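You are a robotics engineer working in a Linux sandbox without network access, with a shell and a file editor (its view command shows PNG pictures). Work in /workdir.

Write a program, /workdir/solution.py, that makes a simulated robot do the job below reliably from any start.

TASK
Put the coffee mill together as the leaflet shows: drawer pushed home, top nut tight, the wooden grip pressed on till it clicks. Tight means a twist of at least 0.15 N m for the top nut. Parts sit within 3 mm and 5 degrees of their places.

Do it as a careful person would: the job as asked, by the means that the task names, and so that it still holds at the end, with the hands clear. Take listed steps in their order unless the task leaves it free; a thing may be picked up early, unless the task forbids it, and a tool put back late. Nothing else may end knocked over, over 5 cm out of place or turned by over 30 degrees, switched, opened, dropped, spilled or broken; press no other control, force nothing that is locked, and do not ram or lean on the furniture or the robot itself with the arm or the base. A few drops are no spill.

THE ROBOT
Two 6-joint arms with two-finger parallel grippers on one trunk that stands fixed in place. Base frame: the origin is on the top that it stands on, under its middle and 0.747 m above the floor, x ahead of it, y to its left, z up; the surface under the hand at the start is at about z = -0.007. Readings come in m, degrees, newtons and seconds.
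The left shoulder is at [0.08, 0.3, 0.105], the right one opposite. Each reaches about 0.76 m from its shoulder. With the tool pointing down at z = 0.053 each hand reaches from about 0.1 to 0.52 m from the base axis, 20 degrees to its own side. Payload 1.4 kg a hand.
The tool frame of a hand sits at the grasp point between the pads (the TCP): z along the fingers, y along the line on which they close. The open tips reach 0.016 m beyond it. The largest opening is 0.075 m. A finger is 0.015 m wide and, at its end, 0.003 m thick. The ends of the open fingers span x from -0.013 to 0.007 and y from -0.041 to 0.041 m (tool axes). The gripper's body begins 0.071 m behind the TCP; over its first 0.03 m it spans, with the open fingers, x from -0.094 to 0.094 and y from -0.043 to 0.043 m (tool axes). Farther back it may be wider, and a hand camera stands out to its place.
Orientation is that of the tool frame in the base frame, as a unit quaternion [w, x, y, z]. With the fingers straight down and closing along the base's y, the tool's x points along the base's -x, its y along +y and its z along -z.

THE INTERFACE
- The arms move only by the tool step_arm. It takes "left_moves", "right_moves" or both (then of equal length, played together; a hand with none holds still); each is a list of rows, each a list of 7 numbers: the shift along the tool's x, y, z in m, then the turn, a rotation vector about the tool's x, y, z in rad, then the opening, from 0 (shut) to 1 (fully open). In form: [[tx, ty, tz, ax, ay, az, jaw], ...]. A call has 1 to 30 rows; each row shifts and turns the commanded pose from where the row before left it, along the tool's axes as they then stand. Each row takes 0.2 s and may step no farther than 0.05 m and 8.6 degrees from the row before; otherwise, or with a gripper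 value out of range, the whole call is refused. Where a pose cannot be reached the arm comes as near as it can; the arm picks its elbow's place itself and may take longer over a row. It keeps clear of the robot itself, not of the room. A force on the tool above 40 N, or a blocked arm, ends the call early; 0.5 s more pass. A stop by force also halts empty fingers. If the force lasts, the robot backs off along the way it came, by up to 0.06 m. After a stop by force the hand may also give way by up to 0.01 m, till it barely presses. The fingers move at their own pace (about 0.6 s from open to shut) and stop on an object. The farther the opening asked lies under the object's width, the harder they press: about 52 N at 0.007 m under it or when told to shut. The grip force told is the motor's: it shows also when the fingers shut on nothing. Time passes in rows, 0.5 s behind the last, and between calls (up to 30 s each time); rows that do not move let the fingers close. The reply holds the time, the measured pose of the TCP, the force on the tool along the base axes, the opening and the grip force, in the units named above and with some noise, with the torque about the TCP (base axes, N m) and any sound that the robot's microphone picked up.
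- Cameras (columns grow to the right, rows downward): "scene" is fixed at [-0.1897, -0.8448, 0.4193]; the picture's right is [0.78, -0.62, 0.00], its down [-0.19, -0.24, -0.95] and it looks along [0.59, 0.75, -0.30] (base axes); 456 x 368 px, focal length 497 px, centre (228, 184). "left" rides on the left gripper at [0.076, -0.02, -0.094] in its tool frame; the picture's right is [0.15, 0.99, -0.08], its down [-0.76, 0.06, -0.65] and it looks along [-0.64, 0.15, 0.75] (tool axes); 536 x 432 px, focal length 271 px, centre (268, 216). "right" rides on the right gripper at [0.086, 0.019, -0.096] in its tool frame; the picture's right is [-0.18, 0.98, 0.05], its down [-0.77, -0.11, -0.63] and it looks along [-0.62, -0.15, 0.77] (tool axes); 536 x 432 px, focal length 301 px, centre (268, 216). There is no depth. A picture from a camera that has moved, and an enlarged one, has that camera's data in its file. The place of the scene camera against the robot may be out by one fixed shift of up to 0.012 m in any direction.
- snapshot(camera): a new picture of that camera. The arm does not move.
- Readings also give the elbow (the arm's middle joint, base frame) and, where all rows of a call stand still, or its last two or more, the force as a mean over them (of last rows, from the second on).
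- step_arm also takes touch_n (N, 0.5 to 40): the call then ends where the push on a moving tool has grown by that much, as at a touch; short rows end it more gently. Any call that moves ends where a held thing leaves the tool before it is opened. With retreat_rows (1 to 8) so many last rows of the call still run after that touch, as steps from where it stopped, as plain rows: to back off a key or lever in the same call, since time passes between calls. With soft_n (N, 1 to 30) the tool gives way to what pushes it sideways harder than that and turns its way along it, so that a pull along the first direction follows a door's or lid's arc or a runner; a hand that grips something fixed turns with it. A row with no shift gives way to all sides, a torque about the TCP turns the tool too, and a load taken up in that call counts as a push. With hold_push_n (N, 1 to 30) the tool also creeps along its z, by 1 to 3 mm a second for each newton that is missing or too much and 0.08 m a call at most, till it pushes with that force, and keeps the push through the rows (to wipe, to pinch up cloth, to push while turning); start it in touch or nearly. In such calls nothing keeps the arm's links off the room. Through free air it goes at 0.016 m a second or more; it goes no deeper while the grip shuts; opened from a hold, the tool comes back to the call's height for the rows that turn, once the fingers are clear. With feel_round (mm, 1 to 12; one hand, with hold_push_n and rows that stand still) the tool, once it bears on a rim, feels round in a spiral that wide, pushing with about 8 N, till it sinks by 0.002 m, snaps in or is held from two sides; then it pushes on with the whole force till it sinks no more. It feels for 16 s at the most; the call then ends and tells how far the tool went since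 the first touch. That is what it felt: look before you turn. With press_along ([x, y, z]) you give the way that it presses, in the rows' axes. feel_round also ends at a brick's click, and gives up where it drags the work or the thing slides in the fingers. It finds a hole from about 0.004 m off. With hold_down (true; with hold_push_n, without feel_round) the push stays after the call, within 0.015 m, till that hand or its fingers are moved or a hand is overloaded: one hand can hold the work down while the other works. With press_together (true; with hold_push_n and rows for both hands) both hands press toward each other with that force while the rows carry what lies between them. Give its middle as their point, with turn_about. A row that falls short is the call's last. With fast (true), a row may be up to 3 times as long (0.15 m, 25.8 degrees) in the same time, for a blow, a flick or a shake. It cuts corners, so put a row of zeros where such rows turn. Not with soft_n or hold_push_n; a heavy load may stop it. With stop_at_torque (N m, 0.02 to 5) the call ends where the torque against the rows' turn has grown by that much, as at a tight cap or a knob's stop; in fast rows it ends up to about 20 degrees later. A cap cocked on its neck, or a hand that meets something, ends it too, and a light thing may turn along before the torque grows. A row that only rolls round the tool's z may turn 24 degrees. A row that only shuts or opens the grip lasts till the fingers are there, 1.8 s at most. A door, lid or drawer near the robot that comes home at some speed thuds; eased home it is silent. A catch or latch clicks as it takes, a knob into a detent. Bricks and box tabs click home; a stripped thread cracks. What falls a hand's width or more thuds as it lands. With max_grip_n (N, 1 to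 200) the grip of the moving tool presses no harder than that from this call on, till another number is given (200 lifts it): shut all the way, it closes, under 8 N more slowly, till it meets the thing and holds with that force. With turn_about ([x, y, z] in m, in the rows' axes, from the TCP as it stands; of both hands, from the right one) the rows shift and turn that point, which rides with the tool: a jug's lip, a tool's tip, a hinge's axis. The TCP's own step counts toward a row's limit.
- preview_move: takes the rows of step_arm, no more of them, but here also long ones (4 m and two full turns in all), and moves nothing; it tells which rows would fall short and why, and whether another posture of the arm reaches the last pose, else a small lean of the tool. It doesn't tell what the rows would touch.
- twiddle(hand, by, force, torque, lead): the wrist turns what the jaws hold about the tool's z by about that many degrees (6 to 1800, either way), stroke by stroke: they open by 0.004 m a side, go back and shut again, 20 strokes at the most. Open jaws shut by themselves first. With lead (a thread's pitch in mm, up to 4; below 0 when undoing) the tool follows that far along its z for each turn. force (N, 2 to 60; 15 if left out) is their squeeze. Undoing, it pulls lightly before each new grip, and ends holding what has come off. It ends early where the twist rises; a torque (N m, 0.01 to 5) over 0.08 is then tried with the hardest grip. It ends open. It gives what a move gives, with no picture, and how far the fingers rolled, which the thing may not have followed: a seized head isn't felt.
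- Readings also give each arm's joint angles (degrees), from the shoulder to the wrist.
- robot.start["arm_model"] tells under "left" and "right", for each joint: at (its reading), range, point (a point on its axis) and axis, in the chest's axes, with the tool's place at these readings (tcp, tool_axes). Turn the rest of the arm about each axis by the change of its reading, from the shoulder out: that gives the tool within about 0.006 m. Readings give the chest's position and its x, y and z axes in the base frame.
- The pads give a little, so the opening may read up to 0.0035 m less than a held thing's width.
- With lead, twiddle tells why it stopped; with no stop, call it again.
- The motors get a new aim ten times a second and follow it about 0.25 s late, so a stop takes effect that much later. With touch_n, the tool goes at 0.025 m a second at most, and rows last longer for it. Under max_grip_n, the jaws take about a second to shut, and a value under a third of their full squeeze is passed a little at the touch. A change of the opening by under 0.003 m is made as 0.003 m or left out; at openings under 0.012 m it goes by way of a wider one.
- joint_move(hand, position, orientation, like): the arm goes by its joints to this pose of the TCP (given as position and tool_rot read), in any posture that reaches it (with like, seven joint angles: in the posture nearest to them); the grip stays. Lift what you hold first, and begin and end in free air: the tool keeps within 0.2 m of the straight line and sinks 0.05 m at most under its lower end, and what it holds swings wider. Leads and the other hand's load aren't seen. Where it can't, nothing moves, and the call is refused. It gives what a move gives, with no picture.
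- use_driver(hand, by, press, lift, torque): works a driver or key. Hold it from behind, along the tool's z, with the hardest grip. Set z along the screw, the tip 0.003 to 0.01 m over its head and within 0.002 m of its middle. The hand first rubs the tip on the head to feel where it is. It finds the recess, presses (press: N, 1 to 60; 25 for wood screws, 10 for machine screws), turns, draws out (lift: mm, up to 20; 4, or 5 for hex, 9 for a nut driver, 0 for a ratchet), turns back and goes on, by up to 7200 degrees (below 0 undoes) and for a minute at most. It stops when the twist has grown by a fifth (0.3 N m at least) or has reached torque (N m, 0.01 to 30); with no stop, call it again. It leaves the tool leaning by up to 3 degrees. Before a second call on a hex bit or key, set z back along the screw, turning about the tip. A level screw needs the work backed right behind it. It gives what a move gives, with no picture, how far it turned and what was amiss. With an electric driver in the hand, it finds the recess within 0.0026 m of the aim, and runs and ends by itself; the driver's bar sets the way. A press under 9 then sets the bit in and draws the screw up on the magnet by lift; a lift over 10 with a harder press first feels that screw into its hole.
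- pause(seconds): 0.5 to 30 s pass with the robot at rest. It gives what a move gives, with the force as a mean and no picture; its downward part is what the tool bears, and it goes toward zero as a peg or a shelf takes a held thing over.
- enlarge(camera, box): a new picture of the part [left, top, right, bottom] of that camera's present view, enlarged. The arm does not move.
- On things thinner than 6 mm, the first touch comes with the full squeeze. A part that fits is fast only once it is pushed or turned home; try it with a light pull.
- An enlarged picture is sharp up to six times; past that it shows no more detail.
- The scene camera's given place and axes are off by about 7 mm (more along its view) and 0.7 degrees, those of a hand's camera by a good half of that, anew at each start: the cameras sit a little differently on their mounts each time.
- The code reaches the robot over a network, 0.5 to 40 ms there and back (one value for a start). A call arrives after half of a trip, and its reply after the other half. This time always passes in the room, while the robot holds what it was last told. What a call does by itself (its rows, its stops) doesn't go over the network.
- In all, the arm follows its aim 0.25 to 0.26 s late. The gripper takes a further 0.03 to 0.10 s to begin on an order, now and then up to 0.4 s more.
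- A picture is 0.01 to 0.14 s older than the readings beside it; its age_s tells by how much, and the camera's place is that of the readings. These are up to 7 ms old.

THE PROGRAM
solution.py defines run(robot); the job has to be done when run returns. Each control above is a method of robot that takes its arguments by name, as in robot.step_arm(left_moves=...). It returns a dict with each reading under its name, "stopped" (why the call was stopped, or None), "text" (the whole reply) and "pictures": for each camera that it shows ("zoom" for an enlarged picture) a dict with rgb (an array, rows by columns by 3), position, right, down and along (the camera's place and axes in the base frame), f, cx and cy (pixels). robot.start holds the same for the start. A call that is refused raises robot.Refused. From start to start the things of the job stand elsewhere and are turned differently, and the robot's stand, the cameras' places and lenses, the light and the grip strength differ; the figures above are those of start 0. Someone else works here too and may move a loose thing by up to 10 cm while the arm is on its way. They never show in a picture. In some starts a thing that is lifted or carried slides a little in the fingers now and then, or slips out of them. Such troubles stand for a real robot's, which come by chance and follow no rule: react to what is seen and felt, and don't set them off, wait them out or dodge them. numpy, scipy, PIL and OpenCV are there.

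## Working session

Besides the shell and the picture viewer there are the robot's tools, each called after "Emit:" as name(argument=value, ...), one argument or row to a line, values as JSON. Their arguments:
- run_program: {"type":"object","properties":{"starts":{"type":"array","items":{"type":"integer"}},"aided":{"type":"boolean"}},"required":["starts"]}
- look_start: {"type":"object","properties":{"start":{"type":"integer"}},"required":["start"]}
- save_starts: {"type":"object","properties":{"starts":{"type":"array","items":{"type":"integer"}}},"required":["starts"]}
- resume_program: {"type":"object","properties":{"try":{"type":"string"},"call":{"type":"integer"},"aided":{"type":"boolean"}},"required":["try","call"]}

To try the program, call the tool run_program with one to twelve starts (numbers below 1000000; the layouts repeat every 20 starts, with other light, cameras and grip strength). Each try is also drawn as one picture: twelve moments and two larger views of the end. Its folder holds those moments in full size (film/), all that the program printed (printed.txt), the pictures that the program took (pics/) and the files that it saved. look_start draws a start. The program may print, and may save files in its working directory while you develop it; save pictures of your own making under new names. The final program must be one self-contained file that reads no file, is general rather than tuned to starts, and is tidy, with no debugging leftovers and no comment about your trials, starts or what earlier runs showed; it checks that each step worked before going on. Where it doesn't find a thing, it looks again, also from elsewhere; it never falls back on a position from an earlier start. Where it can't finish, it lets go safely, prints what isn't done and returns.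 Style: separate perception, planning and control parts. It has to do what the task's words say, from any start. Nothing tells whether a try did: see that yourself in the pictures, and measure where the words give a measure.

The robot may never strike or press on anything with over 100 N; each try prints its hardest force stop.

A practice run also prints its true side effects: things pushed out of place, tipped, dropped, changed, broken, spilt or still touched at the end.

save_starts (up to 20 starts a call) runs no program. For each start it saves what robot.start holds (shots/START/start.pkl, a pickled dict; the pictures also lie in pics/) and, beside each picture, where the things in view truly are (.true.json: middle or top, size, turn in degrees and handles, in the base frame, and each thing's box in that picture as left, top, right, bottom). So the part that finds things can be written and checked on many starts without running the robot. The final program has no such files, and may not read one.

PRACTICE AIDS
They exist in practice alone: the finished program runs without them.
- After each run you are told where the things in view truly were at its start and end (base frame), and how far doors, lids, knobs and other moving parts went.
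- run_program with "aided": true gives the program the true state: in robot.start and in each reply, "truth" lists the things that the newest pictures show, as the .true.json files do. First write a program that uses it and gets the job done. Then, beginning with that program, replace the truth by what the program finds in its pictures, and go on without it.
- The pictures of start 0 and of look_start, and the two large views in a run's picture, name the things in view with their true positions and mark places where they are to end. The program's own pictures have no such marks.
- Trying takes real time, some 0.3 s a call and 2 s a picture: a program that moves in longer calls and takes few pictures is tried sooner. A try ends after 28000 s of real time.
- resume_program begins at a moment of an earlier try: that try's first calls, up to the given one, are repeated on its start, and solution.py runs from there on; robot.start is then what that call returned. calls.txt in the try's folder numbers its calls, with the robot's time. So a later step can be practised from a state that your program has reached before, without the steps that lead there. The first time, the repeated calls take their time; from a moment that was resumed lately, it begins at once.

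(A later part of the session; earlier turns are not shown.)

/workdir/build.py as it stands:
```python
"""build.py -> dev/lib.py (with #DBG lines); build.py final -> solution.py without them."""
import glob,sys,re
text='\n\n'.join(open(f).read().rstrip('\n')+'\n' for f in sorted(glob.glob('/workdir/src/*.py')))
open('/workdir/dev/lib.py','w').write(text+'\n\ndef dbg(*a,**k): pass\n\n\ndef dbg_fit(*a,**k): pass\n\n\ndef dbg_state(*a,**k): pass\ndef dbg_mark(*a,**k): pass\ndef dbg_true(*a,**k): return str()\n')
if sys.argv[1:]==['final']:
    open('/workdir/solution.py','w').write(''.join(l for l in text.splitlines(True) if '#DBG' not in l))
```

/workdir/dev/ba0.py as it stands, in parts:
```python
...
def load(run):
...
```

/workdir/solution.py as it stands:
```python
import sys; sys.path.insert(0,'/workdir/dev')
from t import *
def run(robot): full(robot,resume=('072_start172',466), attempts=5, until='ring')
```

Emit:
resume_program(
  try="072_start172",
  call=466,
  aided=true,
)

```text
start 172: the program ran to its end; ended at 913 s after 103 calls; force stops 0; side effects: none; picture: runs/078_start172/film.png
truly, at the start (base frame, m): mill body middle [0.395, -0.044, 0.053], turned -92.0 degrees; mill drawer middle [0.15, 0.056, 0.018], turned -176.0 degrees; burr shaft middle [0.381, -0.255, 0.077], turned 14.0 degrees; ring burr middle [0.364, -0.39, 0.01], turned -51.0 degrees; copper hopper middle [0.405, 0.253, 0.031], turned -19.0 degrees; hopper lid middle [0.382, 0.11, 0.011], turned -29.0 degrees; thrust collar middle [0.304, 0.003, 0.005], turned 118.0 degrees; crank middle [0.256, -0.143, 0.014], turned 151.0 degrees; top nut middle [0.364, -0.152, 0.009], turned 127.0 degrees; crank grip middle [0.519, -0.322, 0.012], turned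 -124.0 degrees; tube cap middle [0.403, 0.338, 0.008], turned -95.0 degrees; burr holder middle [0.381, -0.255, 0.012], turned -104.0 degrees; tube cap middle [0.479, 0.322, 0.008], turned -102.0 degrees; tube cap middle [0.399, 0.404, 0.008], turned -95.0 degrees; tube cap middle [0.463, 0.399, 0.008], turned -95.0 degrees; tube cap middle [0.273, 0.339, 0.008], turned -57.0 degrees
truly, at the end (base frame, m): mill body middle [0.292, -0.018, 0.053], turned -15.0 degrees; burr shaft middle [0.291, -0.019, 0.132], turned 42.0 degrees; ring burr middle [0.364, -0.39, 0.01], turned -51.0 degrees; copper hopper middle [0.405, 0.253, 0.031], turned -19.0 degrees; hopper lid middle [0.385, 0.136, 0.011], turned 11.0 degrees; thrust collar middle [0.267, 0.159, 0.005], turned 44.0 degrees; crank middle [0.134, -0.104, 0.014], turned -104.0 degrees; crank grip middle [0.519, -0.322, 0.012], turned -124.0 degrees; burr holder middle [0.383, -0.256, 0.012], turned -105.0 degrees; leaflet middle [0.609, -0.039, 0.125], turned -93.0 degrees; tube cap middle [0.273, 0.339, 0.008], turned -57.0 degrees; tube cap middle [0.403, 0.338, 0.008], turned -95.0 degrees; tube cap middle [0.302, 0.409, 0.008], turned -106.0 degrees; tube cap middle [0.479, 0.322, 0.008], turned -102.0 degrees; tube cap middle [0.399, 0.404, 0.008], turned -95.0 degrees
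569 calls 185s
```

```bash
cd /workdir; python3 build.py final && wc -l solution.py && awk 'length>120' solution.py; grep -n -i "dbg\|trial\|start [0-9]\|run [0-9]\|open(" solution.py | head; python3 -m pyflakes solution.py 2>&1 | head; python3 -c "import ast;ast.parse(open('solution.py').read())"; head -24 solution.py; cp solution.py tmp/solution_079.py; rm -rf tmp/src_079; cp -r src tmp/src_079
```

```text
3199 solution.py
python3.13: No module named pyflakes
"""Assembles the coffee mill with two soft arms and their hand cameras."""

import contextlib
import copy
import itertools
import re
from dataclasses import dataclass, field, replace

import cv2
import numpy as np
from numpy.linalg import norm
from scipy import ndimage, sparse
from scipy.sparse.csgraph import connected_components, dijkstra
from scipy.spatial import ConvexHull
from scipy.spatial.distance import cdist
from scipy.spatial.transform import Rotation


class Trouble(Exception):
    """A step can't be done, or didn't work."""


class Slip(Trouble):
    """What the fingers held hasn't followed them."""
```

Emit:
run_program(
  starts=[184,185,186,187,188,189],
)

```text
start 184: the program ran to its end; ended at 1463 s after 980 calls; force stops 0; side effects: none; picture: runs/079_start184/film.png
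truly, at the start (base frame, m): mill body middle [0.225, -0.097, 0.044], turned 3.0 degrees; mill drawer middle [0.262, 0.084, 0.009], turned -67.0 degrees; burr shaft middle [0.418, -0.194, 0.068], turned -130.0 degrees; ring burr middle [0.281, -0.294, 0.002], turned -36.0 degrees; copper hopper middle [0.389, 0.242, 0.022], turned 164.0 degrees; thrust collar middle [0.408, -0.27, -0.003], turned -62.0 degrees; crank middle [0.464, -0.414, 0.006], turned 3.0 degrees; top nut middle [0.341, -0.266, 0.001], turned 165.0 degrees; crank grip middle [0.337, -0.183, 0.004], turned -108.0 degrees; tube cap middle [0.485, 0.323, 0.0], turned -87.0 degrees; burr holder middle [0.418, -0.194, 0.004], turned -82.0 degrees; tube cap middle [0.415, 0.401, 0.0], turned -107.0 degrees; tube cap middle [0.305, 0.366, 0.0], turned -141.0 degrees; tube cap middle [0.549, 0.326, 0.0], turned -119.0 degrees; tube cap middle [0.395, 0.463, 0.0], turned -110.0 degrees; tube cap middle [0.3, 0.457, 0.0], turned -121.0 degrees
truly, at the end (base frame, m): mill body middle [0.267, 0.029, 0.044], turned -16.0 degrees; mill drawer middle [0.263, 0.016, 0.021], turned -16.0 degrees; copper hopper middle [0.267, 0.029, 0.113], turned 130.0 degrees; hopper lid middle [0.268, 0.029, 0.149], turned -101.0 degrees; thrust collar middle [0.268, 0.029, 0.166], turned -132.0 degrees; crank middle [0.307, 0.017, 0.185], turned -16.0 degrees; top nut middle [0.268, 0.029, 0.192], turned -85.0 degrees; crank grip middle [0.347, 0.006, 0.197], turned 13.0 degrees; tube cap middle [0.3, 0.457, 0.0], turned -121.0 degrees; tube cap middle [0.415, 0.401, 0.0], turned -107.0 degrees; burr holder middle [0.419, -0.195, 0.004], turned -82.0 degrees; tube cap middle [0.498, 0.462, 0.0], turned -118.0 degrees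; dose stand middle [0.415, 0.629, 0.011], turned -96.0 degrees
To put the lid on: the lid isn't where it was.
To put the grip on: the grip has shifted.
The mill is put together.

start 185: the program ran to its end; ended at 1198 s after 846 calls; force stops 0; side effects: none; picture: runs/079_start185/film.png
truly, at the start (base frame, m): mill body middle [0.332, -0.029, 0.042], turned 118.0 degrees; mill drawer middle [0.267, 0.219, 0.008], turned 64.0 degrees; burr shaft middle [0.472, -0.112, 0.065], turned 34.0 degrees; ring burr middle [0.262, -0.254, 0.002], turned 35.0 degrees; copper hopper middle [0.274, 0.364, 0.021], turned 57.0 degrees; hopper lid middle [0.373, 0.163, 0.002], turned -96.0 degrees; thrust collar middle [0.48, -0.226, -0.003], turned 108.0 degrees; crank middle [0.358, -0.287, 0.005], turned -13.0 degrees; crank grip middle [0.461, -0.006, 0.003], turned -1.0 degrees; tube cap middle [0.445, 0.424, 0.0], turned -88.0 degrees; tube cap middle [0.377, 0.434, 0.0], turned -79.0 degrees; burr holder middle [0.472, -0.112, 0.003], turned -104.0 degrees; tube cap middle [0.305, 0.485, 0.0], turned -105.0 degrees; tube cap middle [0.537, 0.469, 0.0], turned -102.0 degrees; scrap tray middle [0.388, -0.529, 0.008], turned -72.0 degrees; tube cap middle [0.384, 0.534, 0.0], turned -80.0 degrees
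truly, at the end (base frame, m): mill body middle [0.307, -0.014, 0.042], turned -120.0 degrees; mill drawer middle [0.296, -0.007, 0.02], turned -120.0 degrees; copper hopper middle [0.307, -0.014, 0.109], turned -19.0 degrees; hopper lid middle [0.308, -0.014, 0.144], turned -39.0 degrees; thrust collar middle [0.307, -0.014, 0.159], turned 95.0 degrees; crank middle [0.287, -0.048, 0.178], turned -121.0 degrees; top nut middle [0.307, -0.014, 0.185], turned 41.0 degrees; crank grip middle [0.267, -0.082, 0.19], turned -121.0 degrees; tube cap middle [0.377, 0.434, 0.0], turned -79.0 degrees; tube cap middle [0.445, 0.424, 0.0], turned -88.0 degrees; scrap tray middle [0.388, -0.529, 0.008], turned -72.0 degrees; burr holder middle [0.473, -0.112, 0.003], turned -104.0 degrees
The mill is put together.

start 186: the program ran to its end; ended at 1523 s after 1016 calls; force stops 0; side effects: none; picture: runs/079_start186/film.png
truly, at the start (base frame, m): mill body middle [0.405, -0.061, 0.05], turned 104.0 degrees; mill drawer middle [0.291, 0.072, 0.016], turned 104.0 degrees; burr shaft middle [0.437, -0.176, 0.074], turned -90.0 degrees; ring burr middle [0.29, -0.121, 0.009], turned 105.0 degrees; copper hopper middle [0.425, 0.227, 0.029], turned 52.0 degrees; hopper lid middle [0.427, 0.08, 0.01], turned -22.0 degrees; thrust collar middle [0.228, -0.128, 0.004], turned -95.0 degrees; crank middle [0.354, -0.302, 0.013], turned -141.0 degrees; top nut middle [0.199, -0.227, 0.008], turned 174.0 degrees; crank grip middle [0.128, -0.162, 0.011], turned -174.0 degrees; tube cap middle [0.397, 0.321, 0.007], turned -55.0 degrees; tube cap middle [0.301, 0.371, 0.007], turned -130.0 degrees; burr holder middle [0.437, -0.176, 0.011], turned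 -82.0 degrees; tube cap middle [0.394, 0.44, 0.007], turned -88.0 degrees; tube cap middle [0.329, 0.438, 0.007], turned -88.0 degrees; tube cap middle [0.469, 0.464, 0.007], turned -58.0 degrees
truly, at the end (base frame, m): mill body middle [0.253, 0.019, 0.05], turned 174.0 degrees; mill drawer middle [0.255, 0.033, 0.028], turned 174.0 degrees; copper hopper middle [0.253, 0.021, 0.119], turned 6.0 degrees; hopper lid middle [0.253, 0.021, 0.154], turned 34.0 degrees; thrust collar middle [0.253, 0.022, 0.171], turned -35.0 degrees; crank middle [0.212, 0.025, 0.189], turned 175.0 degrees; top nut middle [0.252, 0.021, 0.197], turned 155.0 degrees; crank grip middle [0.171, 0.029, 0.201], turned -19.0 degrees; tube cap middle [0.301, 0.371, 0.007], turned -130.0 degrees; tube cap middle [0.217, 0.402, 0.007], turned -45.0 degrees; tube cap middle [0.397, 0.321, 0.007], turned -55.0 degrees; tube cap middle [0.255, 0.461, 0.007], turned -105.0 degrees; tube cap middle [0.394, 0.44, 0.007], turned -88.0 degrees; burr holder middle [0.439, -0.176, 0.011], turned -82.0 degrees; tube cap middle [0.469, 0.464, 0.007], turned -58.0 degrees; scrap tray middle [0.45, -0.607, 0.016], turned -108.0 degrees
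The mill is put together.

start 187: the program ran to its end; ended at 1449 s after 989 calls; force stops 0; side effects: none; picture: runs/079_start187/film.png
truly, at the start (base frame, m): mill body middle [0.307, 0.004, 0.048], turned 113.0 degrees; mill drawer middle [0.207, 0.168, 0.014], turned -102.0 degrees; burr shaft middle [0.488, -0.168, 0.072], turned 68.0 degrees; ring burr middle [0.389, 0.221, 0.007], turned 63.0 degrees; copper hopper middle [0.287, 0.345, 0.027], turned 92.0 degrees; hopper lid middle [0.521, 0.355, 0.008], turned -163.0 degrees; thrust collar middle [0.592, -0.248, 0.002], turned -60.0 degrees; crank middle [0.457, -0.307, 0.011], turned -160.0 degrees; tube cap middle [0.376, 0.406, 0.006], turned -44.0 degrees; tube cap middle [0.446, 0.432, 0.006], turned -79.0 degrees; burr holder middle [0.488, -0.168, 0.009], turned -103.0 degrees; tube cap middle [0.303, 0.44, 0.006], turned -87.0 degrees; tube cap middle [0.517, 0.468, 0.006], turned -81.0 degrees; tube cap middle [0.328, 0.5, 0.006], turned -80.0 degrees; tube cap middle [0.362, 0.55, 0.006], turned -117.0 degrees; tube cap middle [0.465, 0.562, 0.006], turned -98.0 degrees
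truly, at the end (base frame, m): mill body middle [0.293, 0.011, 0.048], turned -61.0 degrees; mill drawer middle [0.281, 0.004, 0.026], turned -61.0 degrees; copper hopper middle [0.292, 0.011, 0.115], turned 2.0 degrees; hopper lid middle [0.292, 0.011, 0.151], turned 118.0 degrees; thrust collar middle [0.292, 0.011, 0.167], turned -63.0 degrees; crank middle [0.311, -0.024, 0.186], turned -61.0 degrees; top nut middle [0.292, 0.011, 0.192], turned 25.0 degrees; crank grip middle [0.33, -0.059, 0.198], turned 98.0 degrees; tube cap middle [0.376, 0.406, 0.006], turned -44.0 degrees; tube cap middle [0.446, 0.432, 0.006], turned -79.0 degrees; burr holder middle [0.488, -0.168, 0.009], turned -103.0 degrees; tube cap middle [0.517, 0.468, 0.006], turned -81.0 degrees; tube cap middle [0.465, 0.562, 0.006], turned -98.0 degrees; scrap tray middle [0.48, -0.596, 0.015], turned -54.0 degrees
To put the drawer in: the mill isn't where it was.
To put the shaft on: the shaft has shifted.
To put the shaft on: the shaft has shifted.
The mill is put together.

start 188: the program ran to its end; ended at 1442 s after 943 calls; force stops 0; side effects: none; picture: runs/079_start188/film.png
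truly, at the start (base frame, m): mill body middle [0.237, -0.314, 0.049], turned -89.0 degrees; mill drawer middle [0.194, 0.008, 0.015], turned 127.0 degrees; burr shaft middle [0.381, -0.353, 0.073], turned 108.0 degrees; ring burr middle [0.323, -0.55, 0.008], turned 47.0 degrees; copper hopper middle [0.378, -0.025, 0.028], turned 158.0 degrees; hopper lid middle [0.301, -0.133, 0.008], turned -150.0 degrees; thrust collar middle [0.397, -0.263, 0.002], turned -60.0 degrees; crank middle [0.082, -0.582, 0.011], turned 143.0 degrees; top nut middle [0.18, -0.481, 0.006], turned 48.0 degrees; crank grip middle [0.393, -0.434, 0.009], turned -117.0 degrees; burr holder middle [0.381, -0.353, 0.009], turned -94.0 degrees; tube cap middle [0.345, 0.197, 0.006], turned -87.0 degrees; tube cap middle [0.407, 0.181, 0.006], turned -114.0 degrees; leaflet middle [0.567, -0.243, 0.139], turned -89.0 degrees; leaflet middle [0.554, 0.388, 0.139], turned -87.0 degrees; dose stand middle [0.302, 0.41, 0.018], turned -75.0 degrees
truly, at the end (base frame, m): mill body middle [0.245, -0.034, 0.049], turned -1.0 degrees; mill drawer middle [0.245, -0.048, 0.026], turned -1.0 degrees; copper hopper middle [0.245, -0.036, 0.117], turned -158.0 degrees; hopper lid middle [0.246, -0.036, 0.153], turned 159.0 degrees; thrust collar middle [0.246, -0.036, 0.17], turned -93.0 degrees; crank middle [0.286, -0.036, 0.189], turned 0.0 degrees; top nut middle [0.245, -0.036, 0.195], turned 1.0 degrees; crank grip middle [0.327, -0.036, 0.201], turned 1.0 degrees; dose stand middle [0.302, 0.41, 0.018], turned -75.0 degrees; tube cap middle [0.225, 0.252, 0.006], turned -32.0 degrees; tube cap middle [0.28, 0.193, 0.006], turned -87.0 degrees; burr holder middle [0.383, -0.354, 0.009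], turned -94.0 degrees; tube cap middle [0.345, 0.197, 0.006], turned -87.0 degrees; tube cap middle [0.407, 0.181, 0.006], turned -114.0 degrees; leaflet middle [0.554, 0.388, 0.139], turned -87.0 degrees; tube cap middle [0.189, 0.111, 0.006], turned -129.0 degrees
To put the drawer in: the drawer isn't where it was.
To put the drawer in: the mill has shifted.
The mill is put together.

start 189: the program ran to its end; ended at 2406 s after 1367 calls; force stops 0; side effects: none; picture: runs/079_start189/film.png
truly, at the start (base frame, m): mill body middle [0.401, 0.08, 0.053], turned -85.0 degrees; mill drawer middle [0.467, 0.376, 0.018], turned 150.0 degrees; burr shaft middle [0.341, -0.17, 0.078], turned -139.0 degrees; ring burr middle [0.379, -0.357, 0.01], turned -163.0 degrees; copper hopper middle [0.326, 0.242, 0.031], turned 99.0 degrees; hopper lid middle [0.148, 0.062, 0.011], turned 112.0 degrees; thrust collar middle [0.165, -0.197, 0.005], turned -177.0 degrees; crank middle [0.309, -0.084, 0.014], turned 33.0 degrees; top nut middle [0.218, -0.184, 0.009], turned -152.0 degrees; crank grip middle [0.49, -0.27, 0.012], turned 14.0 degrees; tube cap middle [0.378, 0.408, 0.008], turned -94.0 degrees; burr holder middle [0.341, -0.17, 0.012], turned -98.0 degrees; tube cap middle [0.281, 0.417, 0.008], turned -150.0 degrees; tube cap middle [0.346, 0.502, 0.008], turned -127.0 degrees; tube cap middle [0.469, 0.505, 0.008], turned -47.0 degrees; tube cap middle [0.403, 0.526, 0.008], turned -118.0 degrees
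truly, at the end (base frame, m): mill body middle [0.318, -0.003, 0.053], turned -60.0 degrees; mill drawer middle [0.305, -0.009, 0.03], turned -60.0 degrees; copper hopper middle [0.317, -0.004, 0.124], turned 39.0 degrees; hopper lid middle [0.317, -0.005, 0.161], turned -141.0 degrees; thrust collar middle [0.318, -0.005, 0.178], turned 110.0 degrees; crank middle [0.374, -0.254, 0.01], turned -90.0 degrees; top nut middle [0.218, -0.184, 0.009], turned -152.0 degrees; crank grip middle [0.49, -0.27, 0.012], turned 14.0 degrees; tube cap middle [0.281, 0.417, 0.008], turned -150.0 degrees; tube cap middle [0.378, 0.408, 0.008], turned -94.0 degrees; tube cap middle [0.215, 0.45, 0.008], turned -52.0 degrees; burr holder middle [0.342, -0.169, 0.012], turned -98.0 degrees; tube cap middle [0.346, 0.502, 0.008], turned -127.0 degrees; tube cap middle [0.203, 0.509, 0.008], turned -62.0 degrees; tube cap middle [0.403, 0.526, 0.008], turned -118.0 degrees; tube cap middle [0.469, 0.505, 0.008], turned -47.0 degrees
To put the crank on: an arm was stopped in row 9 (right hand): the held thing left the tool; the commanded pose is now the measured one.
To put the crank on: can't find the crank.
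To put the crank on: can't find the crank.
To put the crank on: can't find the crank.
To put the crank on: can't find the crank.
To put the crank on: can't find the crank.
To put the crank on: can't find the crank.
To put the crank on: can't find the crank.
To put the crank on: can't find the crank.
Giving up: it didn't work in 9 attempts.
Not done: put the crank on; put the nut on; tighten the nut; put the grip on; press the grip till it clicks; point the crank as drawn; check that the drawer is home.
```

```bash
cd /workdir; P=runs/079_start189/pics; ls $P | grep -v json | awk -F_ '$1>=500 && $1<=680' | sed 's/.png//; s/_zoom/z/; s/_left/l/; s/_right/r/' | tr '\n' ' '
```

```text
500z 502z 503z 506z 507l 508r 511z 516z 517z 526l 528l 531l 534r 536r 538r 542l 544l 546l 548l 550l 552l 554l 556l 559l 562l 564l 566l 568l 570l 572l 574l 576l 578l 580l 582l 584l 586l 590r 592r 594r 596r 598r 600r 602r 604r 607r 609r 612r 614r 616r 618r 620r 622r 624r 626r 628r 630r 632r 634r 642l 644l 646l 649r 651r 653r 657l 659l 661l 663l 665l 667l 669l 671l 674l 676l 678l 680l 
```

View /workdir/runs/079_start189/film.png

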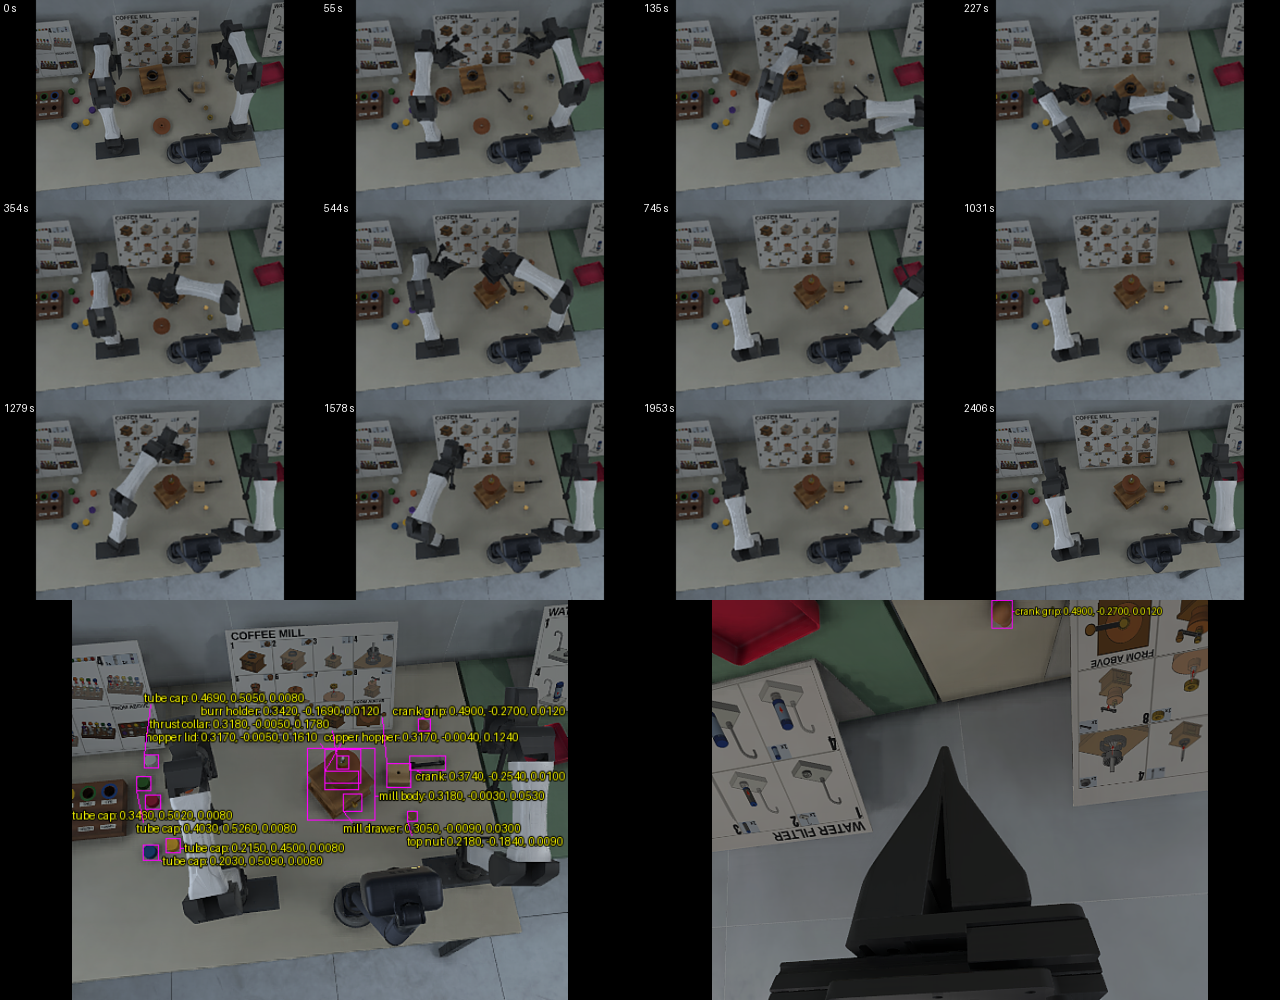

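```bash
cd /workdir && cat > tmp/s8.py <<'E'
import json,glob,numpy as np,cv2
P='runs/079_start189/pics/'; p=np.array([.374,-.254,.01]); out=[]
for f in sorted(glob.glob(P+'*.json')):
    n=int(f.split('/')[-1].split('_')[0])
    if not 520<n<640: continue
    d=json.load(open(f)); v=p-d['position']; z=v@d['along']
    x,y=d['f']*(v@d['right'])/z+d['cx'],d['f']*(v@d['down'])/z+d['cy']
    if z>0 and 50<x<480 and 50<y<330: out.append((np.linalg.norm(v),f,x,y,d['f']/z))
ims=[]
for _,f,x,y,s in sorted(out)[:6]:
    im=cv2.imread(f[:-5]+'.png'); r=int(.085*s)
    ims.append(cv2.resize(cv2.getRectSubPix(im,(2*r,2*r),(x,y)),(360,360),interpolation=cv2.INTER_CUBIC))
cv2.imwrite('tmp/m.png',((np.vstack([np.hstack(ims[:3]),np.hstack(ims[3:])])/255)**.6*255).astype(np.uint8))
E
python3 tmp/s8.py
```

```text
(no output)
```

View /workdir/tmp/m.png

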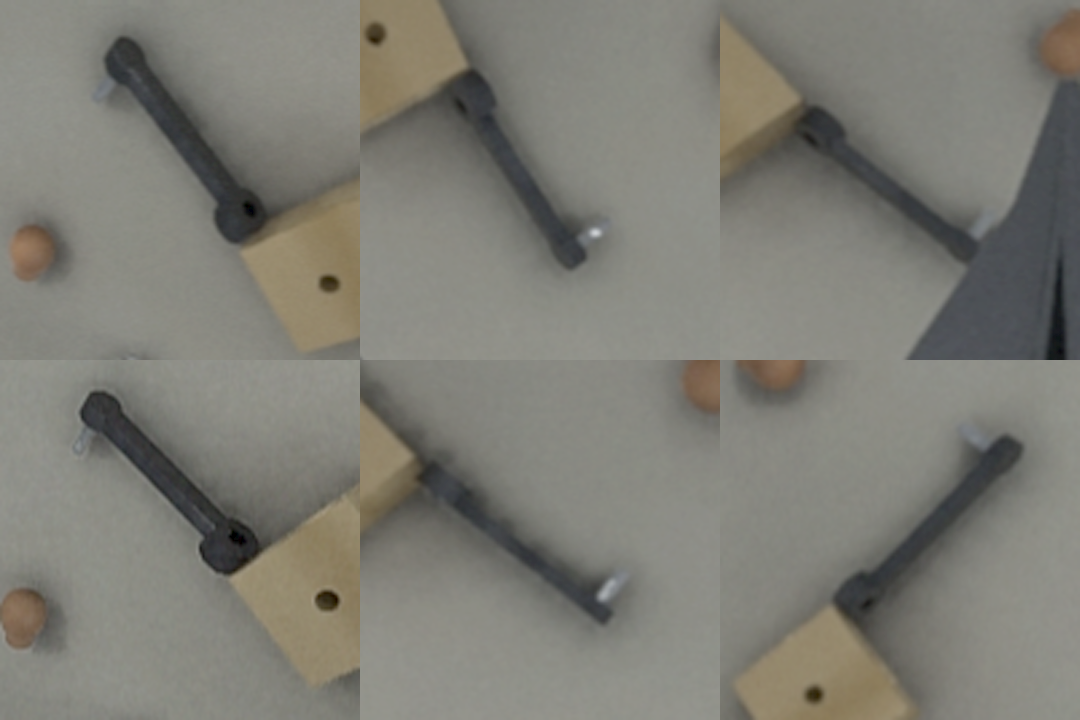

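```bash
cd /workdir; grep -n "^def \|^[A-Z_, ]* = " src/10_geometry.py | cut -c1-150; sed -n '/^def aligned/,/^$/p;/^def arm_points/,/^$/p;/^def shift/,/^$/p;/^def about/,/^$/p' src/10_geometry.py
```

```text
5:DEG = np.pi / 180
6:MM = 1e-3
7:UP = np.array([0.0, 0.0, 1.0])
8:ALL_ROUND = np.arange(0, 360, 15) * DEG
9:SIDES = {"left": 1.0, "right": -1.0}
12:def turn(axis, angle):
24:def shift(offset):
32:def lifted(pose, height):
36:def about(point, motion):
41:def inverse(pose):
49:def apply(pose, points):
57:def from_twist(twist):
64:def to_twist(pose):
68:def pose_error(pose, goal, point):
74:def unit(vector):
78:def wrap(angle, period=2 * np.pi):
82:def heading(vector):
86:def lean(pose):
91:def aligned(pose, axis):
100:def box_corners(*ranges):
104:def between(start, end, count):
110:UPPER_ARM, FOREARM, FOREARM_BEND = 0.264, np.hypot(0.245, 0.06), np.arctan2(0.06, 0.245)
111:SHOULDER_OFFSET, WRIST_LINK = 0.02, 0.074
112:WRIST_TO_TCP = np.array([0.044, 0.0, 0.1663])
113:JOINT_MIN = np.array([-148, -88, 2, -88, -88, -118]) * DEG
114:JOINT_MAX = np.array([148, 118, 175, 88, 88, 118]) * DEG
115:ARM_BASES = {side: shift([0.06, 0.3 * sign, 0.105]) for side, sign in SIDES.items()}
118:def arm_points(q):
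127:def tool_pose(q):
133:def joints_for(pose):
150:def jacobian(q, point):
160:def gravity_torques(q):
def shift(offset):
    """Homogeneous translation(s)."""
    offset = np.asarray(offset, float)
    out = np.broadcast_to(np.eye(4), offset.shape[:-1] + (4, 4)).copy()
    out[..., :3, 3] = offset
    return out

def about(point, motion):
    """The same motion, but with its turn taken about a point."""
    return shift(point) @ motion @ shift(-point)

def aligned(pose, axis):
    """The pose turned the shortest way, about its origin, till its z axis is `axis`."""
    cross = np.cross(pose[:3, 2], axis)
    angle = np.arctan2(norm(cross), pose[:3, 2] @ axis)
    out = pose.copy()
    out[:3, :3] = cv2.Rodrigues(unit(cross) * angle)[0] @ pose[:3, :3]
    return out

def arm_points(q):
    """Shoulder, elbow, forearm end and wrist centre in the arm's own frame, for joint angles (..., 6)."""
    pitch = np.stack([q[..., 1] * 0 + np.pi / 2, q[..., 1], q[..., 1] + q[..., 2] - FOREARM_BEND,
                      q[..., 1:4].sum(-1)], -1)
    lengths = np.array([SHOULDER_OFFSET, UPPER_ARM, FOREARM, WRIST_LINK])
    out, up = np.cumsum(lengths * np.sin(pitch), -1), np.cumsum(lengths * np.cos(pitch), -1)
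    return np.stack([out * np.cos(q[..., :1]), out * np.sin(q[..., :1]), up], -1)
```

```bash
cd /workdir && wc -l src/*.py solution.py && diff -r src tmp/src_079 && echo same
```

```text
    24 src/00_head.py
   168 src/10_geometry.py
   191 src/20_solids.py
    47 src/21_shapes.py
    24 src/22_gripper.py
   231 src/30_calibration.py
   235 src/32_fit.py
   117 src/34_search.py
   101 src/36_room.py
   191 src/40_scene.py
   155 src/42_tracking.py
   266 src/48_grasps.py
   432 src/50_planning.py
   306 src/60_control.py
   301 src/64_handling.py
   416 src/70_job.py
  3199 solution.py
  6404 total
same
```

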